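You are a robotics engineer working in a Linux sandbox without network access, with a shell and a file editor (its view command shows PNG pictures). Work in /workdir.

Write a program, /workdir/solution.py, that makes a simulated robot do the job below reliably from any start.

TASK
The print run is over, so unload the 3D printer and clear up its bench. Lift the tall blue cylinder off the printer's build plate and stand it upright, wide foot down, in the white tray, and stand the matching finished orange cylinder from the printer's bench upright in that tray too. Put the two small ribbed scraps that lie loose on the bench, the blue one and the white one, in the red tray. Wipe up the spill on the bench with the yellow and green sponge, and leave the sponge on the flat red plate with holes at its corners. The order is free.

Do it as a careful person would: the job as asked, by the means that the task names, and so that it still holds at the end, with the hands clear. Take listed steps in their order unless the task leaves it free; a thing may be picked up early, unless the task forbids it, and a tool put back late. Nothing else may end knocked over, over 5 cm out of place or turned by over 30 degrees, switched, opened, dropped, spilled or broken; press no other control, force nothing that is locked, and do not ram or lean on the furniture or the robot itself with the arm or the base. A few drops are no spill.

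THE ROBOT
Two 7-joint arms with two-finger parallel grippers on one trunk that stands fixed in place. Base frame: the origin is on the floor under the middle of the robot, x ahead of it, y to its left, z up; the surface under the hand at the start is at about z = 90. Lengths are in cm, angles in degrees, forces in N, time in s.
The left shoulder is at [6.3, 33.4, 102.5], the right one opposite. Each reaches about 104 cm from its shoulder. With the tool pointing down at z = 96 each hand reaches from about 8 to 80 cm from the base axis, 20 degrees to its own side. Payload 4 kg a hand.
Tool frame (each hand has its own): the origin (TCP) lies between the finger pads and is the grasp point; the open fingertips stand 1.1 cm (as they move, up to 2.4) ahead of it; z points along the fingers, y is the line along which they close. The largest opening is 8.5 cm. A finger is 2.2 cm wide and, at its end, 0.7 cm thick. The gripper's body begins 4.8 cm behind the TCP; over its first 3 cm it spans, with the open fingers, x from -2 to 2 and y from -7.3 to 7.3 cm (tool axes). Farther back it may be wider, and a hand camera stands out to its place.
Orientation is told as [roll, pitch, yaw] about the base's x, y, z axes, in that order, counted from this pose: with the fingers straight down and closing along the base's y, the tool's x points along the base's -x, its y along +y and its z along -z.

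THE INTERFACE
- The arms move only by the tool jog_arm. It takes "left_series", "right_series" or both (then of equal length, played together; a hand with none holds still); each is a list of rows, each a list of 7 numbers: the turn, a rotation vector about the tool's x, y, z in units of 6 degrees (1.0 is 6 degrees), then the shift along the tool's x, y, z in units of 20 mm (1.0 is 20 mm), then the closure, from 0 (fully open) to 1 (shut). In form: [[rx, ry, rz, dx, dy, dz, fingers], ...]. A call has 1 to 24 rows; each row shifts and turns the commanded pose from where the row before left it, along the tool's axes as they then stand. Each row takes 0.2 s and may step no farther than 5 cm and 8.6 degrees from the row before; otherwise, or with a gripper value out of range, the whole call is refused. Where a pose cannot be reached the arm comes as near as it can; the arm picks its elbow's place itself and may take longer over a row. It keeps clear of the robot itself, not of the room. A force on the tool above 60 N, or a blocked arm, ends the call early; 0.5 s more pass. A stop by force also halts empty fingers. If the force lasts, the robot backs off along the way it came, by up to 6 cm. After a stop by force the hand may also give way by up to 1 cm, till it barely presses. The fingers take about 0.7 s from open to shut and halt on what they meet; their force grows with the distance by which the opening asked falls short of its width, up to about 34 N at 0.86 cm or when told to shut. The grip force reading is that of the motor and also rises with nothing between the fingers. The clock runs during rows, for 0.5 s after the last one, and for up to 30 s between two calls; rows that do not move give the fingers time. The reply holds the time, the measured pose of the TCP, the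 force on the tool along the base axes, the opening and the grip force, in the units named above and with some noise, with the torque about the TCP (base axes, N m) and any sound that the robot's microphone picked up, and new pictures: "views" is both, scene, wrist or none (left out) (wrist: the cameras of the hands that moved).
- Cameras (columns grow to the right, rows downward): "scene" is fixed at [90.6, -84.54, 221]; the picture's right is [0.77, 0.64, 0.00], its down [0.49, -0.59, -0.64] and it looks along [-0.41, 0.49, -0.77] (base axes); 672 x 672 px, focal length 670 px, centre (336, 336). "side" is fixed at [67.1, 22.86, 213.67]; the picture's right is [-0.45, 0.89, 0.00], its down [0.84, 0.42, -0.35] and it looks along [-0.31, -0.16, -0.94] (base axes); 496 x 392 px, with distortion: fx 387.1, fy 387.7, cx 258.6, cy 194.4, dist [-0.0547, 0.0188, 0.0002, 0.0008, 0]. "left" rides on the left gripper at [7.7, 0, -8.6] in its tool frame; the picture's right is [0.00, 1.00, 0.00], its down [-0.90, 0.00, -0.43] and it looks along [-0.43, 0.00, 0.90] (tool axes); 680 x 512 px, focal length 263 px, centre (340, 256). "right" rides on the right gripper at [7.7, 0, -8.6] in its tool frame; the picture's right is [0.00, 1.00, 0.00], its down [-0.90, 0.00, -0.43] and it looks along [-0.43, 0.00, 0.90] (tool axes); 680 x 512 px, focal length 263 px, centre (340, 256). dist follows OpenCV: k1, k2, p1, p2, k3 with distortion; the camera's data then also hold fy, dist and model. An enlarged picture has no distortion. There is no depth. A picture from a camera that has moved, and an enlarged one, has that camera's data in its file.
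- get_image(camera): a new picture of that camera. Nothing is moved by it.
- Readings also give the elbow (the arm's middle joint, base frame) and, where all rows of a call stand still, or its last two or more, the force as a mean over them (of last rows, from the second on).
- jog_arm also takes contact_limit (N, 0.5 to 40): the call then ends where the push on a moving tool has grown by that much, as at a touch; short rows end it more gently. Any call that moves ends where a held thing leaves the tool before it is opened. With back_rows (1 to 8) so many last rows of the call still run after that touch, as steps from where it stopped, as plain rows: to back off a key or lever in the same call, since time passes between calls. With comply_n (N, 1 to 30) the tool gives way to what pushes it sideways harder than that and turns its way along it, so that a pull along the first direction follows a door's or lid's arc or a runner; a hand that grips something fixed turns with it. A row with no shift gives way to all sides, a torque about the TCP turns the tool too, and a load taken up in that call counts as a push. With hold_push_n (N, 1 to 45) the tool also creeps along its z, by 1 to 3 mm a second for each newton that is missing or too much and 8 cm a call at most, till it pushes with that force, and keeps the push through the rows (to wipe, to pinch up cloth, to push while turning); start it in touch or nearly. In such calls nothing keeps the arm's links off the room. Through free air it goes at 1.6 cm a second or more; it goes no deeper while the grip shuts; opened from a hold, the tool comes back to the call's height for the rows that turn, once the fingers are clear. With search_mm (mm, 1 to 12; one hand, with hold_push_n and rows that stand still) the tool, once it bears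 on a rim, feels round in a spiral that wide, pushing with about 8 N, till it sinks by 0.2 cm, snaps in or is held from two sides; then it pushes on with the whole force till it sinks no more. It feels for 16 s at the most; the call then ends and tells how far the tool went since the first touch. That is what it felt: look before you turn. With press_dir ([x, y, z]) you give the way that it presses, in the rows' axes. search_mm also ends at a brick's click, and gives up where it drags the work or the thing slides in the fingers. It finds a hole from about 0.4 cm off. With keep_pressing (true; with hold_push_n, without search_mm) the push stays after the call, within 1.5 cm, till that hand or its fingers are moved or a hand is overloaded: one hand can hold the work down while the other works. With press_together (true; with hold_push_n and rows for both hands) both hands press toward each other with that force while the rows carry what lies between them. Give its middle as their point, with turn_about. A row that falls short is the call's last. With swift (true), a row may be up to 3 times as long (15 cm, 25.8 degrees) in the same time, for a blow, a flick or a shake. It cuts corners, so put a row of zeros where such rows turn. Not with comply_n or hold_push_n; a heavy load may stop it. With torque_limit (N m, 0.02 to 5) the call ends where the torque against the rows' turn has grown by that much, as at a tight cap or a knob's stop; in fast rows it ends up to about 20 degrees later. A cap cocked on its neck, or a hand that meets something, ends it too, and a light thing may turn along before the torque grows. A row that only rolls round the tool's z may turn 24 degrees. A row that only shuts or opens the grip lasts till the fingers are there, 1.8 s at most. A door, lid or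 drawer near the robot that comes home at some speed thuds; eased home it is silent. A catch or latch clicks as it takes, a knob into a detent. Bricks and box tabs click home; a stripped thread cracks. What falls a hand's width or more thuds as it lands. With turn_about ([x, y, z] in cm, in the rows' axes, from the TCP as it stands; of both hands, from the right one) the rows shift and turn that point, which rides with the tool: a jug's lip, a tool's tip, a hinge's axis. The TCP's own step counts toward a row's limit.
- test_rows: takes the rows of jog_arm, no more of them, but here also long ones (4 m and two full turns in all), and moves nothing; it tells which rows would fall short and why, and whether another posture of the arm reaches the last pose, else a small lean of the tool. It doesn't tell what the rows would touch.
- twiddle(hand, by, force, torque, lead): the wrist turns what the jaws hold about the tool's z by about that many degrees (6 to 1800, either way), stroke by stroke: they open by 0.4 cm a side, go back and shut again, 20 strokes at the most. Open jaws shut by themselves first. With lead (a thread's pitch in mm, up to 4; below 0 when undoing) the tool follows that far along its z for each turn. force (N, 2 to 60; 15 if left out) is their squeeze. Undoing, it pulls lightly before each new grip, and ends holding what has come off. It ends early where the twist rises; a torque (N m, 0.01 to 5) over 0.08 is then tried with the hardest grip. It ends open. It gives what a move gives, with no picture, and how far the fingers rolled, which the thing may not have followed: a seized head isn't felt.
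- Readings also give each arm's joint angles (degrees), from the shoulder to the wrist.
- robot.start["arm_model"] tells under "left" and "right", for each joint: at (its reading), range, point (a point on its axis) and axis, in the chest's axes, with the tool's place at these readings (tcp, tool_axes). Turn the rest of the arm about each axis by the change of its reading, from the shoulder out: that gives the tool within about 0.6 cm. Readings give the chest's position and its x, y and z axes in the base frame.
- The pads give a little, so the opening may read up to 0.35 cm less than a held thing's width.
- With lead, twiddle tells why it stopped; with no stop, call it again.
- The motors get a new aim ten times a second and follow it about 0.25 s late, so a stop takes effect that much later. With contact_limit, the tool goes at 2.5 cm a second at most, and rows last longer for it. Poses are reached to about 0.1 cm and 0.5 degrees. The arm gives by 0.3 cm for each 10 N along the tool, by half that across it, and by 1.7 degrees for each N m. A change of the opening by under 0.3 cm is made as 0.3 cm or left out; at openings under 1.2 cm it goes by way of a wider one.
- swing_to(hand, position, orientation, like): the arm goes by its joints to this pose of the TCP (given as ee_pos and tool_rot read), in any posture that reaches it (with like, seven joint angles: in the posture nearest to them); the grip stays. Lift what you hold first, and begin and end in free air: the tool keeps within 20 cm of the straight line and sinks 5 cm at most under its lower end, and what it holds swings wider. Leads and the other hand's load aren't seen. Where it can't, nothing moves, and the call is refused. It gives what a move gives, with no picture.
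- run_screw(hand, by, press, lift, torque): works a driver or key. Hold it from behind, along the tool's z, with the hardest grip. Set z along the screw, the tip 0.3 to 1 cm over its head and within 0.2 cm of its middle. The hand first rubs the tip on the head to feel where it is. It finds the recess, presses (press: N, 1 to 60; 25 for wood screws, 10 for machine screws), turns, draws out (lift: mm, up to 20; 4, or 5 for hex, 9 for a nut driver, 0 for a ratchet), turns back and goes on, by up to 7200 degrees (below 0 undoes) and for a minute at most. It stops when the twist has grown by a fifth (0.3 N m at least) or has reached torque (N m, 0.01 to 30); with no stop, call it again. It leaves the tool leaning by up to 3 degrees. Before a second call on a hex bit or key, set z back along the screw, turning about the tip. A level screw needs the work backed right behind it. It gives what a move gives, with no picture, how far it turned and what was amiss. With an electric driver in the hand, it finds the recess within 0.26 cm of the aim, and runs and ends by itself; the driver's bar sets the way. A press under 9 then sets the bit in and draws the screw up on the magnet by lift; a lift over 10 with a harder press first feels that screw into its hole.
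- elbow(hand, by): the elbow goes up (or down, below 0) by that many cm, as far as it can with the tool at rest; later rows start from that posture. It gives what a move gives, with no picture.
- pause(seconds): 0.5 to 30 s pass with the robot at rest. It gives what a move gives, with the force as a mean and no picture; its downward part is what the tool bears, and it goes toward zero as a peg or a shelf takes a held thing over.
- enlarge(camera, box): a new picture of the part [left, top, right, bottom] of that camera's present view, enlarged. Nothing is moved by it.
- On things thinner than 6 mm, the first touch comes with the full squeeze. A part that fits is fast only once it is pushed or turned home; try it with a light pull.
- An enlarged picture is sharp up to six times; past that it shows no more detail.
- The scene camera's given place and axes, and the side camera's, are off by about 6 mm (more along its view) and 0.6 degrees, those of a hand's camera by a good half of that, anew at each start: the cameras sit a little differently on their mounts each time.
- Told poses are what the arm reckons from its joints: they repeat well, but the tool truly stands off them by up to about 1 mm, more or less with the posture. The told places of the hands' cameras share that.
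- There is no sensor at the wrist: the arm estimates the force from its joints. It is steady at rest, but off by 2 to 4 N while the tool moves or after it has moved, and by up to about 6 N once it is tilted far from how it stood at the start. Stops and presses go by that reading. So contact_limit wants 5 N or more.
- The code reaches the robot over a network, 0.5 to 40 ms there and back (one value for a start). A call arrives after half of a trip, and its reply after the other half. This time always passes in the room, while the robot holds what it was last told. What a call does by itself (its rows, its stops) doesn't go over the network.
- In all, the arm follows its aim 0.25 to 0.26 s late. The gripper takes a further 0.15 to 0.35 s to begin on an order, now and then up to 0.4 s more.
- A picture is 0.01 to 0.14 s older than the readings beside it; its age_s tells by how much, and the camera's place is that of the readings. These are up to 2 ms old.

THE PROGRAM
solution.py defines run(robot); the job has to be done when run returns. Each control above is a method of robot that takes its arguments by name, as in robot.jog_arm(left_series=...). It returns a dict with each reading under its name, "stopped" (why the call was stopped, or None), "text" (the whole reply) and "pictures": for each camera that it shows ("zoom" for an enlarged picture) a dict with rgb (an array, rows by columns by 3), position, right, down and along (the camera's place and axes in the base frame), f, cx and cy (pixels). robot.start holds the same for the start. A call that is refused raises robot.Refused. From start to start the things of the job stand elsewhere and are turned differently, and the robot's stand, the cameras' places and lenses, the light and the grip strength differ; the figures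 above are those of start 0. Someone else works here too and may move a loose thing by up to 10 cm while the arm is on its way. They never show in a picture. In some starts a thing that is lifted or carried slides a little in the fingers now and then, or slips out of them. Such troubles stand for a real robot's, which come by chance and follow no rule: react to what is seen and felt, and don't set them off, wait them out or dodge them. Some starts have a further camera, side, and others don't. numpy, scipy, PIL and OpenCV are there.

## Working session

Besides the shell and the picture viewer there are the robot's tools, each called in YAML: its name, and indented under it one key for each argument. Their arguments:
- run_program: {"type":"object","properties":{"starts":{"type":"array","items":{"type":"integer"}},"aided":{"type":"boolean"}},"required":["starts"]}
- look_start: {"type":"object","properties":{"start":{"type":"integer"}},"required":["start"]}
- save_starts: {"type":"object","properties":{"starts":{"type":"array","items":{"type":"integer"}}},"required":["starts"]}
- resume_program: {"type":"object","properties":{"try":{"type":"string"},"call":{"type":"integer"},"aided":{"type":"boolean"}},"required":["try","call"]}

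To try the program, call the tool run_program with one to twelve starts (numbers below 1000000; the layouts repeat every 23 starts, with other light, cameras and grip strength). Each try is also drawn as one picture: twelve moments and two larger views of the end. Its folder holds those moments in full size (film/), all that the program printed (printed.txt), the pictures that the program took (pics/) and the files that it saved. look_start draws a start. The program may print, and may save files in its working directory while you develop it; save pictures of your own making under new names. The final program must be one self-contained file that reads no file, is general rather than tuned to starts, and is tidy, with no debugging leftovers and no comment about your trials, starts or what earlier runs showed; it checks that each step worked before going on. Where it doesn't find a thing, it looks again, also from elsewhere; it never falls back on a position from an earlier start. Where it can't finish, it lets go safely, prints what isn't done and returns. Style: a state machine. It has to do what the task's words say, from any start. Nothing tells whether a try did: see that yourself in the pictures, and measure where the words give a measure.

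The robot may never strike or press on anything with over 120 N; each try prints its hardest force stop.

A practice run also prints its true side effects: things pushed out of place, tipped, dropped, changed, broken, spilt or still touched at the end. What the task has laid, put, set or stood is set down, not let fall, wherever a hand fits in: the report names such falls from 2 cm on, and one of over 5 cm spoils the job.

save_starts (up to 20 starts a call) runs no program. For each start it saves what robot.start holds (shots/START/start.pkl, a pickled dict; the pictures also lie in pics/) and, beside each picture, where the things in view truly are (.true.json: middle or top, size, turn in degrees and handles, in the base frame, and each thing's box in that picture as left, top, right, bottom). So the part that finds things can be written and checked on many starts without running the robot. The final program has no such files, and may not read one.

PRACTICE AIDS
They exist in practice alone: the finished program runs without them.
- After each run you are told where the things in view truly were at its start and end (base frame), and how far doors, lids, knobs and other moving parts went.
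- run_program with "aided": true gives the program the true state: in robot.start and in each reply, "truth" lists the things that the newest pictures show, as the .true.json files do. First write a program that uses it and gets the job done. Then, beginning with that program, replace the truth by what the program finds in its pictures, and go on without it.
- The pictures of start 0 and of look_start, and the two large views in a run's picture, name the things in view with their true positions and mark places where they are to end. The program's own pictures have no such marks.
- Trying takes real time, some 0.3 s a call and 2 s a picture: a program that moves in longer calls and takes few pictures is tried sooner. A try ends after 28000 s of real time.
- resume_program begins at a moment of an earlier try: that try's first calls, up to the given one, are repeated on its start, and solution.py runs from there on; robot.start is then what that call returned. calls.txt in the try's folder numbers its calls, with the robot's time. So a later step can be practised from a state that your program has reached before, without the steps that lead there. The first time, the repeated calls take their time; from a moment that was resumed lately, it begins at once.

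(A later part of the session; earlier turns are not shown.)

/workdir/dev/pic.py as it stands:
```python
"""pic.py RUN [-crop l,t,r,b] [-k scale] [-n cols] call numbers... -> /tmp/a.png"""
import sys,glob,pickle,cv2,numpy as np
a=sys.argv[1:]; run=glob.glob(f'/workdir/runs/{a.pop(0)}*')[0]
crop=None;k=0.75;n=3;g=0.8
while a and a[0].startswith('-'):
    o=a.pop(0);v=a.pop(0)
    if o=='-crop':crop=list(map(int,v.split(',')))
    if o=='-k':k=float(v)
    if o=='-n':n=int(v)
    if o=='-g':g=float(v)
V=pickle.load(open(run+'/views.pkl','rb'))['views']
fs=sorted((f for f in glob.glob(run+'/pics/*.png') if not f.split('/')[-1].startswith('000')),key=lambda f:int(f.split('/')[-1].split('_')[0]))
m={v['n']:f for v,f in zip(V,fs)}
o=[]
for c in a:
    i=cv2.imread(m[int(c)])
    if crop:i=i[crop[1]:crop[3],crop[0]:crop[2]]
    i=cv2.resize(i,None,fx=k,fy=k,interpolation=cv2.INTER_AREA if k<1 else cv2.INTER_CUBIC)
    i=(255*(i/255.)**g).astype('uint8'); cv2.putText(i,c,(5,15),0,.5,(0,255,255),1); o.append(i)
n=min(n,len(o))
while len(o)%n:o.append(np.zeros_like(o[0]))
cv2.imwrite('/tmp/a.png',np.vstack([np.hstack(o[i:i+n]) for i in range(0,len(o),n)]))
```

```bash
cd /workdir && grep -v UNTWIST runs/033_start223/log.txt | grep -v "  test:" | cut -c1-200 | awk '/orange/{f=1} f' | head -90; cat dev/debug.py
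```

```text
  find orange cylinder [ 50.62 -32.23  90.  ] yaw 0 | [(0.88), (0.88)]
  find spill [34.15 12.97 90.  ] yaw 0 area 45.1 | []
  find blue scrap [48.47  1.12 90.  ] yaw 94 area 4.9 | [[((2.6), ([48.,  1.]), 4.4), ((2.4), ([49.,  1.]), 4.0), ((3.0), ([48.,  1.]), 4.9)]]
  find white scrap [ 52.78 -45.6   90.  ] yaw 117 area 4.6 | [[((2.7), ([ 52., -45.]), 4.8), ((2.6), ([ 52., -46.]), 4.3), ((2.9), ([ 53., -46.]), 4.6), ((2.4), ([ 53., -45.]), 5.6)]]
  clutter now [([63.0, 35.0], [4.0, 2.0]), ([61.0, -31.0], [2.0, 2.0]), ([57.0, 38.0], [1.0, 2.0])]
  clutter now [([63.0, 35.0], [4.0, 2.0]), ([60.0, -32.0], [3.0, 2.0]), ([57.0, 38.0], [1.0, 2.0])]
  clutter now [([63.0, 35.0], [3.0, 2.0]), ([60.0, -32.0], [3.0, 2.0]), ([61.0, 65.0], [4.0, 6.0]), ([57.0, 38.0], [1.0, 2.0])]
  clutter now [([62.0, 33.0], [1.0, 1.0]), ([60.0, -32.0], [3.0, 2.0]), ([61.0, 66.0], [4.0, 6.0])]
  clutter now [([62.0, 33.0], [1.0, 1.0]), ([60.0, -32.0], [3.0, 2.0]), ([61.0, 65.0], [4.0, 6.0])]
  clutter [([62.0, 33.0], [1.1, 1.2]), ([60.0, -32.0], [3.0, 1.8]), ([61.0, 65.0], [3.9, 5.5])]
== CHOOSE None call 21 cpu 3
== FIND white scrap call 21 cpu 3
 look 026_left [52, 18, 117, 59, 0, 0] w 8.52 j [25, 26, 14, 52, -6, 103, 126]
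  find red tray [50.03 15.73 90.  ] yaw -61 | [(0.97)]
  litter [([53.2, 18.1], [1.2, 1.6]), ([48.9, 10.6], [1.2, 0.9])]
 look 031_right [53, -49, 110, 299, 0, -1] w 8.52 j [-2, 28, 32, 63, -14, 92, 130]
  find white scrap [ 52.58 -45.62  90.  ] yaw 36 area 4.8 | [[((3.3), ([ 53., -46.]), 4.8)]]
== REACH white scrap call 31 cpu 3
  fingers 4.15 4.12 z 109.92
  grasp right [ 52.58 -45.62  92.64 234.71   0.     0.  ] open 4.15 room 3.0 0.6s
== GRIP white scrap call 34 cpu 4
 look 035_right [53, -46, 100, 235, 0, 0] w 4.12 j [13, 30, 46, 83, -22, 76, 75]
  find white scrap [ 52.65 -45.73  90.  ] yaw 40 area 5.3 | [[((3.5), ([ 53., -46.]), 5.3)]]
  feel left 0.08 [ 52.63 -45.73  92.57]
  fingers 0 1.4 z 92.7
== CARRY white scrap call 40 cpu 4
  place ([49.0, 15.2, 93.3, 211.3, 0.0, 0.0], 1.07, 0.8) 0.2s
 look 045_right [49, 15, 97, 211, 0, 0] w 1.4 j [55, 52, 22, 39, -17, 91, 38]
  find red tray [50.13 15.74 90.  ] yaw -61 | [(0.9)]
== SET_DOWN white scrap call 45 cpu 4
  feel left 0.09 [49.   15.08 94.53]
  feel left 0.12 [49.03 15.17 93.39]
  fingers 2.6 2.56 z 93.4
== CHECK white scrap call 49 cpu 4
 look 056_left [52, 18, 110, 59, 0, 0] w 8.52 j [26, 24, 13, 66, -5, 91, 126]
  find white scrap [48.92 15.18 90.38] yaw 86 area 5.0 | [[((3.2), ([49., 15.]), 5.0)]]
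  litter [([53.1, 18.1], [1.6, 1.3]), ([49.0, 10.5], [1.3, 1.0])]
== CHOOSE white scrap call 56 cpu 4
== FIND blue scrap call 56 cpu 4
 look 059_left [53, 18, 116, 59, 0, 0] w 8.52 j [24, 26, 12, 52, -6, 103, 126]
  find red tray [50.05 15.72 90.  ] yaw -61 | [(0.94)]
  litter [([53.1, 18.1], [1.6, 1.2]), ([48.9, 15.2], [1.6, 1.2]), ([48.9, 10.6], [1.2, 0.8])]
 look 062_left [52, 2, 110, 55, 0, 0] w 8.52 j [37, 35, 8, 47, -4, 98, 129]
  find blue scrap [48.74  0.64 90.  ] yaw 110 area 4.0 | [[((3.0), ([49.,  1.]), 4.0)]]
== REACH blue scrap call 62 cpu 5
  fingers 4.0 3.96 z 110.07
  grasp left [ 48.72   0.64  92.64 127.71   0.     0.  ] open 4.0 room 3.0 8.2s
== GRIP blue scrap call 65 cpu 13
 look 066_left [49, 1, 100, 128, 0, 0] w 3.96 j [49, 34, 22, 71, -12, 78, 62]
  find blue scrap [48.73  0.57 90.  ] yaw 90 area 4.3 | [[((3.4), ([49.,  1.]), 4.3)]]
  feel left 0.07 [48.64  0.58 92.67]
  fingers 0 1.4 z 92.8
== CARRY blue scrap call 71 cpu 13
  place ([52.9, 13.2, 93.4, 143.5, 0.0, 0.0], 0.5, 2.2) 1.2s
 look 075_left [53, 13, 98, 144, 0, 0] w 1.4 j [41, 32, 30, 80, -16, 72, 50]
  find red tray [50.07 15.54 90.  ] yaw -61 | [(0.97)]
== SET_DOWN blue scrap call 75 cpu 15
  feel left 0.07 [52.88 13.21 94.55]
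  feel left 0.02 [52.85 13.14 93.39]
  fingers 2.6 2.56 z 93.39
== CHECK blue scrap call 79 cpu 15
 look 082_left [51, 16, 110, 141, 0, 0] w 2.56 j [39, 24, 31, 68, -12, 91, 50]
  find blue scrap [52.57 13.23 90.38] yaw 120 area 3.7 | [[((2.9), ([53., 13.]), 3.7)]]
  litter [([53.0, 18.0], [1.5, 1.5]), ([48.8, 15.2], [1.6, 1.3]), ([48.9, 10.1], [1.5, 1.1])]
== CHOOSE blue scrap call 82 cpu 15
== FIND sponge call 82 cpu 15
 look 085_left [34, 16, 112, 132, 0, 0] w 2.56 j [54, 1, 24, 92, 0, 87, 49]
  find spill [33.89 12.49 90.  ] yaw 0 area 46.5 | []
 look 088_left [43, 35, 114, 138, 0, 0] w 2.56 j [34, 9, 46, 82, -6, 92, 50]
  find red plate [45.3  32.64 90.  ] yaw 161 | [(0.98)]
  clutter now [([61.0, 33.0], [1.0, 1.0]), ([60.0, -32.0], [3.0, 2.0]), ([61.0, 65.0], [4.0, 5.0])]
 look 091_left [29, 34, 113, 140, 0, 0] w 2.56 j [41, -16, 30, 102, 8, 92, 28]
  find sponge [31.58 31.14 90.  ] yaw 126 | [(0.93)]
== REACH sponge call 91 cpu 16
  fingers 8.5 8.52 z 113.35
  grasp left [ 31.58  31.14  93.   131.04   0.     0.  ] open 8.5 room 2.52 1.1s
== GRIP sponge call 94 cpu 17
 look 095_left [32, 31, 102, 131, 0, 0] w 8.52 j [43, -7, 35, 117, 4, 69, 44]
  find sponge [31.66 31.21 90.  ] yaw 126 | [(0.92)]
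  feel left 0.07 [31.7  31.17 93.04]
  fingers 4.9 5.12 z 93.24
 look 101_left [32, 31, 102, 131, 0, 0] w 5.08 j [46, -7, 38, 117, 5, 69, 44]
  in hand (array([0., 0., 0.]), array([0., 0., 0.])) [0.91, 0.96]
== WIPE sponge call 101 cpu 17
  stop row 11 (left hand): the force on the tool changed by as much as  [37.51  6.87 93.2 ] w 5.12
  feel left 0.67 [37.51  6.87 93.2 ]
  stroke [37.52  6.96 93.24] [30.52 19.09 93.24]
  stop row 12 (left hand): the force on the tool changed by as much as  [37.56  6.99 93.01] w 5.12
  feel left 0.47 [37.56  6.99 93.01]
  stroke [37.52  6.96 93.24] [30.52 19.09 93.24]
import time as _time, pickle as _pk
_LOGF=open('log.txt','w')
def _log(*a):
    _LOGF.write(' '.join(str(x) for x in a)+'\n'); _LOGF.flush()
np.set_printoptions(precision=2,suppress=True,linewidth=200)
_VIEWS=[]
LOG=[]
_pq=Patches.quality
def _quality(self,*a,**k):
    r=_pq(self,*a,**k); LOG.append(round(float(r),2)); return r
Patches.quality=_quality
_sl=scrap_like
def scrap_like(*a,**k):
    r=_sl(*a,**k); LOG.append([(round(m,1),t.middle[:2].round(),round(area(t.outline),1)) for m,t in r]); return r
def _wrap(cls,name,after):
    f=getattr(cls,name)
    def g(self,*a,**k):
        t=_time.process_time(); r=f(self,*a,**k); after(self,r,_time.process_time()-t,*a,**k); return r
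    setattr(cls,name,g)
def _desc(t): return 'None' if t is None else f'{t.pose.origin} yaw {t.yaw:.0f}'+('' if t.upright else f' axis {t.pose.axes[:,2]}')+(f' area {area(t.outline):.1f}' if t.outline is not None else '')
def _state(name):
    f=getattr(Job,name)
    def g(self):
        _log('==',name.upper(),self.name,f'call {_N[0]} cpu {_time.process_time():.0f}')
        try: return f(self)
        except Setback as e: _log('!! SETBACK',e); raise
        finally:
            _pk.dump(dict(views=_VIEWS),open('views.pkl','wb'))
    setattr(Job,name,g)
for _s in State:
    if _s is not State.END: _state(_s.name.lower())
_Q=[0]
_nm=Bench.note_moves
def _note_moves(self,view,but):
    old=dict(self.things); _Q[0]=1
    try: _nm(self,view,but)
    finally: _Q[0]=0
    for n,t in self.things.items():
        if old.get(n) is not t: _log('  MOVED',n,_desc(old[n]),'->',_desc(t))
Bench.note_moves=_note_moves
def _found(self,r,t,name,views):
    if _Q[0]: LOG.clear(); return
    _log('  find',name,_desc(r),'|',str([np.round(x,2) if isinstance(x,float) else x for x in LOG[-3:]]).replace('np.float64','').replace('array','')[:150]); LOG.clear()
_wrap(Bench,'find',_found)
def _looked(self,r,t):
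    _log(f' look {_N[0]:03d}_{self.hand}',self.present_stance().round().astype(int).tolist(),'w',self.width,'j',np.round(self.joints).astype(int).tolist())
    _VIEWS.append(dict(n=_N[0],hand=self.hand,width=self.width,mount=None if self.mount is None else (self.mount.origin,self.mount.axes),held=None if self.held is None else (self.held.name,self.held.pose.origin,self.held.pose.axes)))
_wrap(Arm,'look',_looked)
_wrap(Arm,'route',lambda self,r,t,goal,*a,**k: (r is None or t>1.5) and _log('  route',self.hand,self.stance(goal).round(),r and len(r),f'{t:.1f}s'))
_wrap(Arm,'jog',lambda self,r,t,rows,**k: r and _log('  stop',r[11:75],self.tool.origin,'w',self.width))
_wrap(Arm,'untwist',lambda self,r,t,*a,**k: _log('  UNTWIST',self.hand,np.round(self.joints).astype(int).tolist(),self.tool.origin))
_re=Arm.raise_elbow
def _raise(self):
    e=self.elbow.copy(); j=np.round(self.joints).astype(int).tolist(); _re(self)
    if self.highest_elbow(self.tool)[2]-e[2]>4: _log('  ELBOW',self.hand,e,j,'->',self.elbow,np.round(self.joints).astype(int).tolist())
Arm.raise_elbow=_raise
_wrap(Arm,'feel',lambda self,r,t,*a: _log('  feel left',round(r,2),self.tool.origin))
_wrap(Arm,'fingers',lambda self,r,t,o,**k: _log('  fingers',round(o,2),self.width,'z',self.tool.origin[2]))
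_wrap(Job,'reach',lambda self,r,t: r is State.GRIP and _log('  grasp',self.arm.hand,self.arm.stance(self.plan.pose),'open',round(self.plan.opening,2),'room',np.round(self.arm.room(self.plan,self.bench.blocks(self.name),0,3),2),f'{t:.1f}s'))
_wrap(Job,'bring_to',lambda self,r,t,arm,p: _log('  place',r and (arm.stance(self.plan.pose).round(1).tolist(),round(float(arm.room(self.plan,self.bench.blocks(PLATE),0,3)),2),round(float(self.plan.cost),1)),f'{t:.1f}s'))
_wrap(Job,'look_around',lambda self,r,t,arm: _log('  mount',arm.mount.origin,round(bearing(arm.mount.axes[:,0]),2)))
_wrap(Job,'survey',lambda self,r,t: _log('  clutter',[(b.centre.round().tolist(),np.round(b.half,1).tolist()) for b in self.bench.clutter]))
_CL=[None]
def _clutter(self,r,t,v):
    c=[(b.centre.round().tolist(),np.round(b.half).tolist()) for b in self.clutter]
    if [x[0] for x in c]!=_CL[0]: _log('  clutter now',c)
    _CL[0]=[x[0] for x in c]
_wrap(Bench,'note_ground',_clutter)
_wrap(Job,'reach_level',lambda self,r,t,arm,p: _log('  LEVEL',r,arm.hand,np.round(arm.joints).astype(int).tolist()))
_wrap(Job,'way_up',lambda self,r,t,*a: len(r)>2 and _log('  INWARD',r[0].origin,r[1].origin))
_wrap(Job,'stroke',lambda self,r,t,arm,a,b: _log('  stroke',a.origin,b.origin))
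_wrap(Job,'is_clean',lambda self,r,t,v: _log('  clean',r))
_fih=find_in_hand
def find_in_hand(view,thing):
    r=_fih(view,thing); _log('  in hand',r and (view.tool.inward(r.middle)-view.tool.inward(thing.middle),turn_between(view.tool.axes.T@thing.pose.axes,view.tool.axes.T@r.pose.axes).round()),LOG[-2:]); return r
_fl=find_litter
def find_litter(view,tray,a):
    r=_fl(view,tray,a); _log('  litter',[(b.centre.round(1).tolist(),np.round(b.half,1).tolist()) for b in r]); return r
_N=[0]
class _Robot:
    def __init__(s,r): s._r=r
    def __getattr__(s,n):
        f=getattr(s._r,n)
        if n in('start','Refused'): return f
        def g(**k):
            _N[0]+=1; r=f(**k)
            if n=='test_rows' and 'fall short' in r['text']: _log('  test:',r['text'][:200].replace('\n',' '))
            if n=='jog_arm' and 'short' in r['text']: _log('  jog:',[x[:220] for x in r['text'].split('\n') if 'short' in x])
            return r
        return g
def print(*a):
    import builtins
    _log('PRINT',*a); s=' '.join(map(str,a)); builtins.print(s if s.startswith('Not') else s[:70])
def run(robot):
    Job(_Robot(robot)).run()
```

```bash
cd /workdir && grep -v "  test:" runs/033_start223/log.txt | cut -c1-200 | awk '/== FIND orange/{f=1} f' | head -75; ls runs/033_start223 runs/033_start223/film
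```

```text
== FIND orange cylinder call 165 cpu 21
 look 168_right [32, -19, 122, 231, 0, 0] w 6.04 j [58, -3, 28, 77, 1, 105, 50]
  find white tray [ 31.79 -16.72  90.  ] yaw 90 | []
 look 171_right [48, -34, 122, 221, 0, 0] w 6.04 j [28, 20, 52, 56, -17, 110, 56]
  find orange cylinder [ 50.68 -32.38  90.  ] yaw 0 | [(0.85)]
== REACH orange cylinder call 171 cpu 21
  fingers 7.5 7.52 z 121.46
  grasp right [ 50.68 -32.38 100.6  223.61   0.     0.  ] open 7.5 room 3.0 0.6s
== GRIP orange cylinder call 174 cpu 22
 look 175_right [51, -32, 110, 224, 0, 0] w 7.52 j [33, 22, 50, 76, -17, 90, 60]
  find orange cylinder [ 50.75 -32.24  90.  ] yaw 0 | [(0.87)]
 look 177_right [51, -32, 107, 224, 0, 0] w 7.52 j [33, 23, 49, 80, -17, 85, 61]
  find orange cylinder [ 50.75 -32.26  90.  ] yaw 0 | [(0.87)]
  feel left 0.07 [ 50.81 -32.21 100.61]
  fingers 0 3.08 z 100.61
== CARRY orange cylinder call 182 cpu 22
  stop row 4 (right hand): the held thing left the tool; the commanded  [ 50.82 -32.22 113.36] w 0.0
!! SETBACK stopped in row 4 (right hand): the held thing left the tool; the commanded pose is now the measured one
PRINT carry (orange cylinder): stopped in row 4 (right hand): the held thing left the tool; the commanded pose is now the measured one
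== RECOVER orange cylinder call 184 cpu 22
  fingers 6.0 6.0 z 113.36
== CHOOSE orange cylinder call 189 cpu 22
== FIND orange cylinder call 189 cpu 22
 look 192_right [31, -19, 122, 230, 0, 0] w 6.0 j [61, -3, 30, 77, 2, 105, 49]
  MOVED orange cylinder [ 50.75 -32.28  90.  ] yaw 0 -> [ 47.1  -35.95  93.05] yaw 38 axis [-0.79 -0.6  -0.12]
  find white tray [ 32.05 -16.74  90.  ] yaw 90 | []
 look 195_right [38, -43, 115, 237, 0, 0] w 6.0 j [38, 3, 60, 85, -3, 93, 62]
  find orange cylinder [ 47.06 -35.31  93.05] yaw 38 axis [-0.78 -0.62 -0.12] | [(0.92)]
== REACH orange cylinder call 195 cpu 23
  fingers 6.5 6.52 z 115.15
  ELBOW right [ -4.99 -50.29 139.21] [54, -30, 88, 129, -20, 41, 90] -> [  4.2  -39.69 144.02] [63, -10, 116, 129, -44, 57, 120]
  grasp right [ 38.45 -42.13  92.85 274.35  35.27  27.95] open 6.5 room 3.0 0.5s
== GRIP orange cylinder call 199 cpu 24
 look 200_right [38, -42, 101, 274, 35, 28] w 6.48 j [63, -10, 116, 129, -44, 57, 120]
  find orange cylinder [ 47.16 -35.18  93.05] yaw 38 axis [-0.78 -0.62 -0.12] | [(0.95)]
 look 202_right [39, -42, 99, 274, 35, 28] w 6.48 j [67, -15, 116, 130, -43, 51, 119]
  find orange cylinder [ 47.16 -35.21  93.05] yaw 38 axis [-0.78 -0.62 -0.12] | [(0.96)]
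  feel left 0.07 [ 38.54 -41.98  92.88]
  fingers 0 3.08 z 92.89
== CARRY orange cylinder call 207 cpu 24
  ELBOW right [  1.81   7.9  111.61] [98, 77, 141, 111, -50, 86, 155] -> [  1.71   7.9  111.61] [98, 77, 141, 111, -50, 86, 154]
!! SETBACK the elbow hangs too low to go on
PRINT carry (orange cylinder): the elbow hangs too low to go on
== RECOVER orange cylinder call 212 cpu 24
== CARRY orange cylinder call 215 cpu 24
!! SETBACK the elbow hangs too low to go on
PRINT carry (orange cylinder): the elbow hangs too low to go on
== RECOVER orange cylinder call 217 cpu 24
== CARRY orange cylinder call 220 cpu 24
!! SETBACK the elbow hangs too low to go on
PRINT carry (orange cylinder): the elbow hangs too low to go on
== RECOVER orange cylinder call 222 cpu 25
== CARRY orange cylinder call 225 cpu 25
!! SETBACK the elbow hangs too low to go on
PRINT carry (orange cylinder): the elbow hangs too low to go on
== RECOVER orange cylinder call 227 cpu 25
== CARRY orange cylinder call 230 cpu 25
  route right [ 32. -13. 108. 275.  52.   0.] None 0.1s
  route right [ 32. -13. 108. 275.  52.   0.] None 0.1s
!! SETBACK the elbow hangs too low to go on
PRINT carry (orange cylinder): the elbow hangs too low to go on
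== RECOVER orange cylinder call 240 cpu 25
== CARRY orange cylinder call 243 cpu 25
  route right [ 32. -13. 108. 275.  52.   0.] None 0.1s
  route right [ 32. -13. 108. 275.  52.   0.] None 0.1s
  route right [ 32. -11. 108. 274.  52.   0.] None 0.1s
  route right [ 32. -11. 108. 274.  52.   0.] None 0.1s
!! SETBACK the elbow hangs too low to go on
PRINT carry (orange cylinder): the elbow hangs too low to go on
== RECOVER orange cylinder call 261 cpu 26
== CARRY orange cylinder call 264 cpu 26
  route right [ 32. -13. 108. 275.  52.   0.] None 0.1s
  route right [ 32. -13. 108. 275.  52.   0.] None 0.1s
  route right [ 32. -11. 108. 274.  52.   0.] None 0.1s
  route right [ 32. -11. 108. 274.  52.   0.] None 0.1s
runs/033_start223:
calls.txt
film
film.png
log.txt
pics
printed.txt
solution.py
views.pkl

runs/033_start223/film:
00_0s.png
01_17s.png
02_41s.png
03_60s.png
04_95s.png
05_112s.png
06_141s.png
07_168s.png
08_216s.png
09_254s.png
10_316s.png
11_368s.png
```

```bash
cd /workdir && grep -v "  test:" runs/033_start225/log.txt | cut -c1-220 | awk '/== FIND white/{f=1} f' | head -60
```

```text
== FIND white scrap call 21 cpu 2
 look 026_left [44, 17, 117, 44, 0, 0] w 8.53 j [27, 14, 7, 69, -2, 98, 139]
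  find red tray [40.86 15.97 90.  ] yaw -10 | [(0.96)]
  litter [([37.4, 20.4], [0.8, 1.4]), ([40.5, 12.0], [1.5, 1.1])]
 look 031_right [18, -56, 110, 322, 0, 0] w 8.53 j [-10, -12, 41, 105, 8, 85, 130]
  find white scrap [ 18.88 -51.86  90.  ] yaw 72 area 4.7 | [[((3.2), ([ 19., -52.]), 4.7)]]
== REACH white scrap call 31 cpu 3
  fingers 4.09 4.12 z 110.01
  grasp right [ 18.87 -51.86  92.64 305.59   0.     0.  ] open 4.09 room 3.0 0.6s
== GRIP white scrap call 34 cpu 4
 look 035_right [19, -52, 100, 306, 0, 0] w 4.12 j [-11, -11, 38, 124, 8, 65, 115]
  find white scrap [ 18.87 -51.83  90.  ] yaw 70 area 5.0 | [[((3.6), ([ 19., -52.]), 5.0)]]
  feel left 0.09 [ 18.91 -51.91  92.63]
  fingers 0 1.41 z 92.72
  INWARD [ 18.87 -51.83  94.14] [ 24.75 -51.83  94.14]
== CARRY white scrap call 42 cpu 4
  stop row 24 (right hand): the held thing left the tool; the commanded [ 39.09   4.22 103.35] w 0.0
!! SETBACK stopped in row 24 (right hand): the held thing left the tool; the commanded pose is now the measured one
PRINT carry (white scrap): stopped in row 24 (right hand): the held thing left the tool; the commanded pose is now the measured one
== RECOVER white scrap call 44 cpu 4
  fingers 0.5 0.61 z 103.35
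== CHOOSE white scrap call 48 cpu 4
== FIND white scrap call 48 cpu 4
 look 053_left [44, 17, 117, 44, 0, 0] w 8.53 j [25, 14, 4, 69, -1, 98, 138]
  find red tray [40.86 15.92 90.  ] yaw -10 | [(0.96)]
  litter [([37.5, 20.3], [0.7, 1.3]), ([40.6, 11.9], [1.5, 1.2])]
 look 056_left [43, 4, 110, 39, 0, 0] w 8.53 j [36, 21, -2, 70, 1, 89, 142]
  find white scrap None | [[]]
 look 059_left [41, 4, 122, 40, 0, 0] w 8.53 j [37, 22, -4, 47, 1, 110, 140]
  find white scrap None | [[]]
 look 062_left [37, 4, 120, 92, -8, -13] w 8.53 j [34, 15, 4, 63, -16, 102, 86]
  find white scrap None | [[]]
 look 065_left [45, 3, 120, 101, 18, -10] w 8.53 j [42, 10, 3, 71, 3, 79, 81]
  find white scrap None | [[]]
 look 068_left [32, 22, 122, 104, 0, 0] w 8.53 j [32, -3, 9, 78, 0, 105, 77]
  find white scrap None | [[]]
 look 071_left [48, 28, 120, 117, 8, -13] w 8.53 j [19, 10, 29, 70, -19, 95, 67]
  find white scrap None | [[]]
 look 076_right [33, -32, 121, 277, 0, -1] w 0.61 j [11, -5, 8, 81, 1, 105, 97]
  find white scrap None | [[]]
 look 079_right [48, -39, 120, 259, 8, 13] w 0.61 j [-4, 13, 22, 66, -20, 100, 81]
  find white scrap None | [[]]
 look 084_left [31, 38, 121, 92, 3, 18] w 8.53 j [28, -11, 13, 89, 21, 102, 89]
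  find white scrap None | [[]]
 look 087_left [45, 52, 120, 104, 11, -10] w 8.53 j [-6, 17, 46, 65, -28, 102, 84]
  find white scrap None | [[]]
 look 092_right [30, -58, 121, 265, 0, 0] w 0.61 j [-18, 6, 32, 70, -3, 105, 90]
  find white scrap None | [[]]
 look 095_right [44, -60, 120, 244, 15, 5] w 0.61 j [-21, 17, 37, 63, -25, 99, 72]
  find white scrap None | [[]]
!! SETBACK the white scrap is nowhere to be seen
PRINT find (white scrap): the white scrap is nowhere to be seen
== RECOVER white scrap call 95 cpu 6
== CHOOSE white scrap call 97 cpu 6
== FIND blue scrap call 97 cpu 6
 look 100_left [42, 19, 117, 102, 0, 0] w 8.53 j [27, 9, 7, 74, -1, 97, 80]
  find red tray [41.02 16.07 90.  ] yaw -10 | [(0.96)]
  clutter now [([52.0, 33.0], [1.0, 1.0]), ([50.0, -33.0], [3.0, 1.0]), ([51.0, 65.0], [4.0, 5.0]), ([14.0, 34.0], [1.0, 1.0])]
  litter [([37.7, 20.5], [0.7, 1.5]), ([40.7, 12.3], [1.4, 1.1])]
 look 103_left [46, -5, 110, 164, 0, 0] w 8.53 j [49, 34, 13, 49, -7, 98, 20]
```

```bash
cd /workdir && python3 dev/pic.py 033_start225 -k 1 26 53 56 59 && cat runs/033_start225/calls.txt | sed -n 38,48p | cut -c1-200
```

```text
38 46.2 s jog_arm
39 47.0 s jog_arm
40 48.3 s jog_arm
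41 49.6 s jog_arm
42 50.6 s pause
43 50.7 s test_rows
44 56.2 s jog_arm
45 57.2 s pause
46 58.2 s pause
47 59.2 s pause
48 60.5 s jog_arm
```

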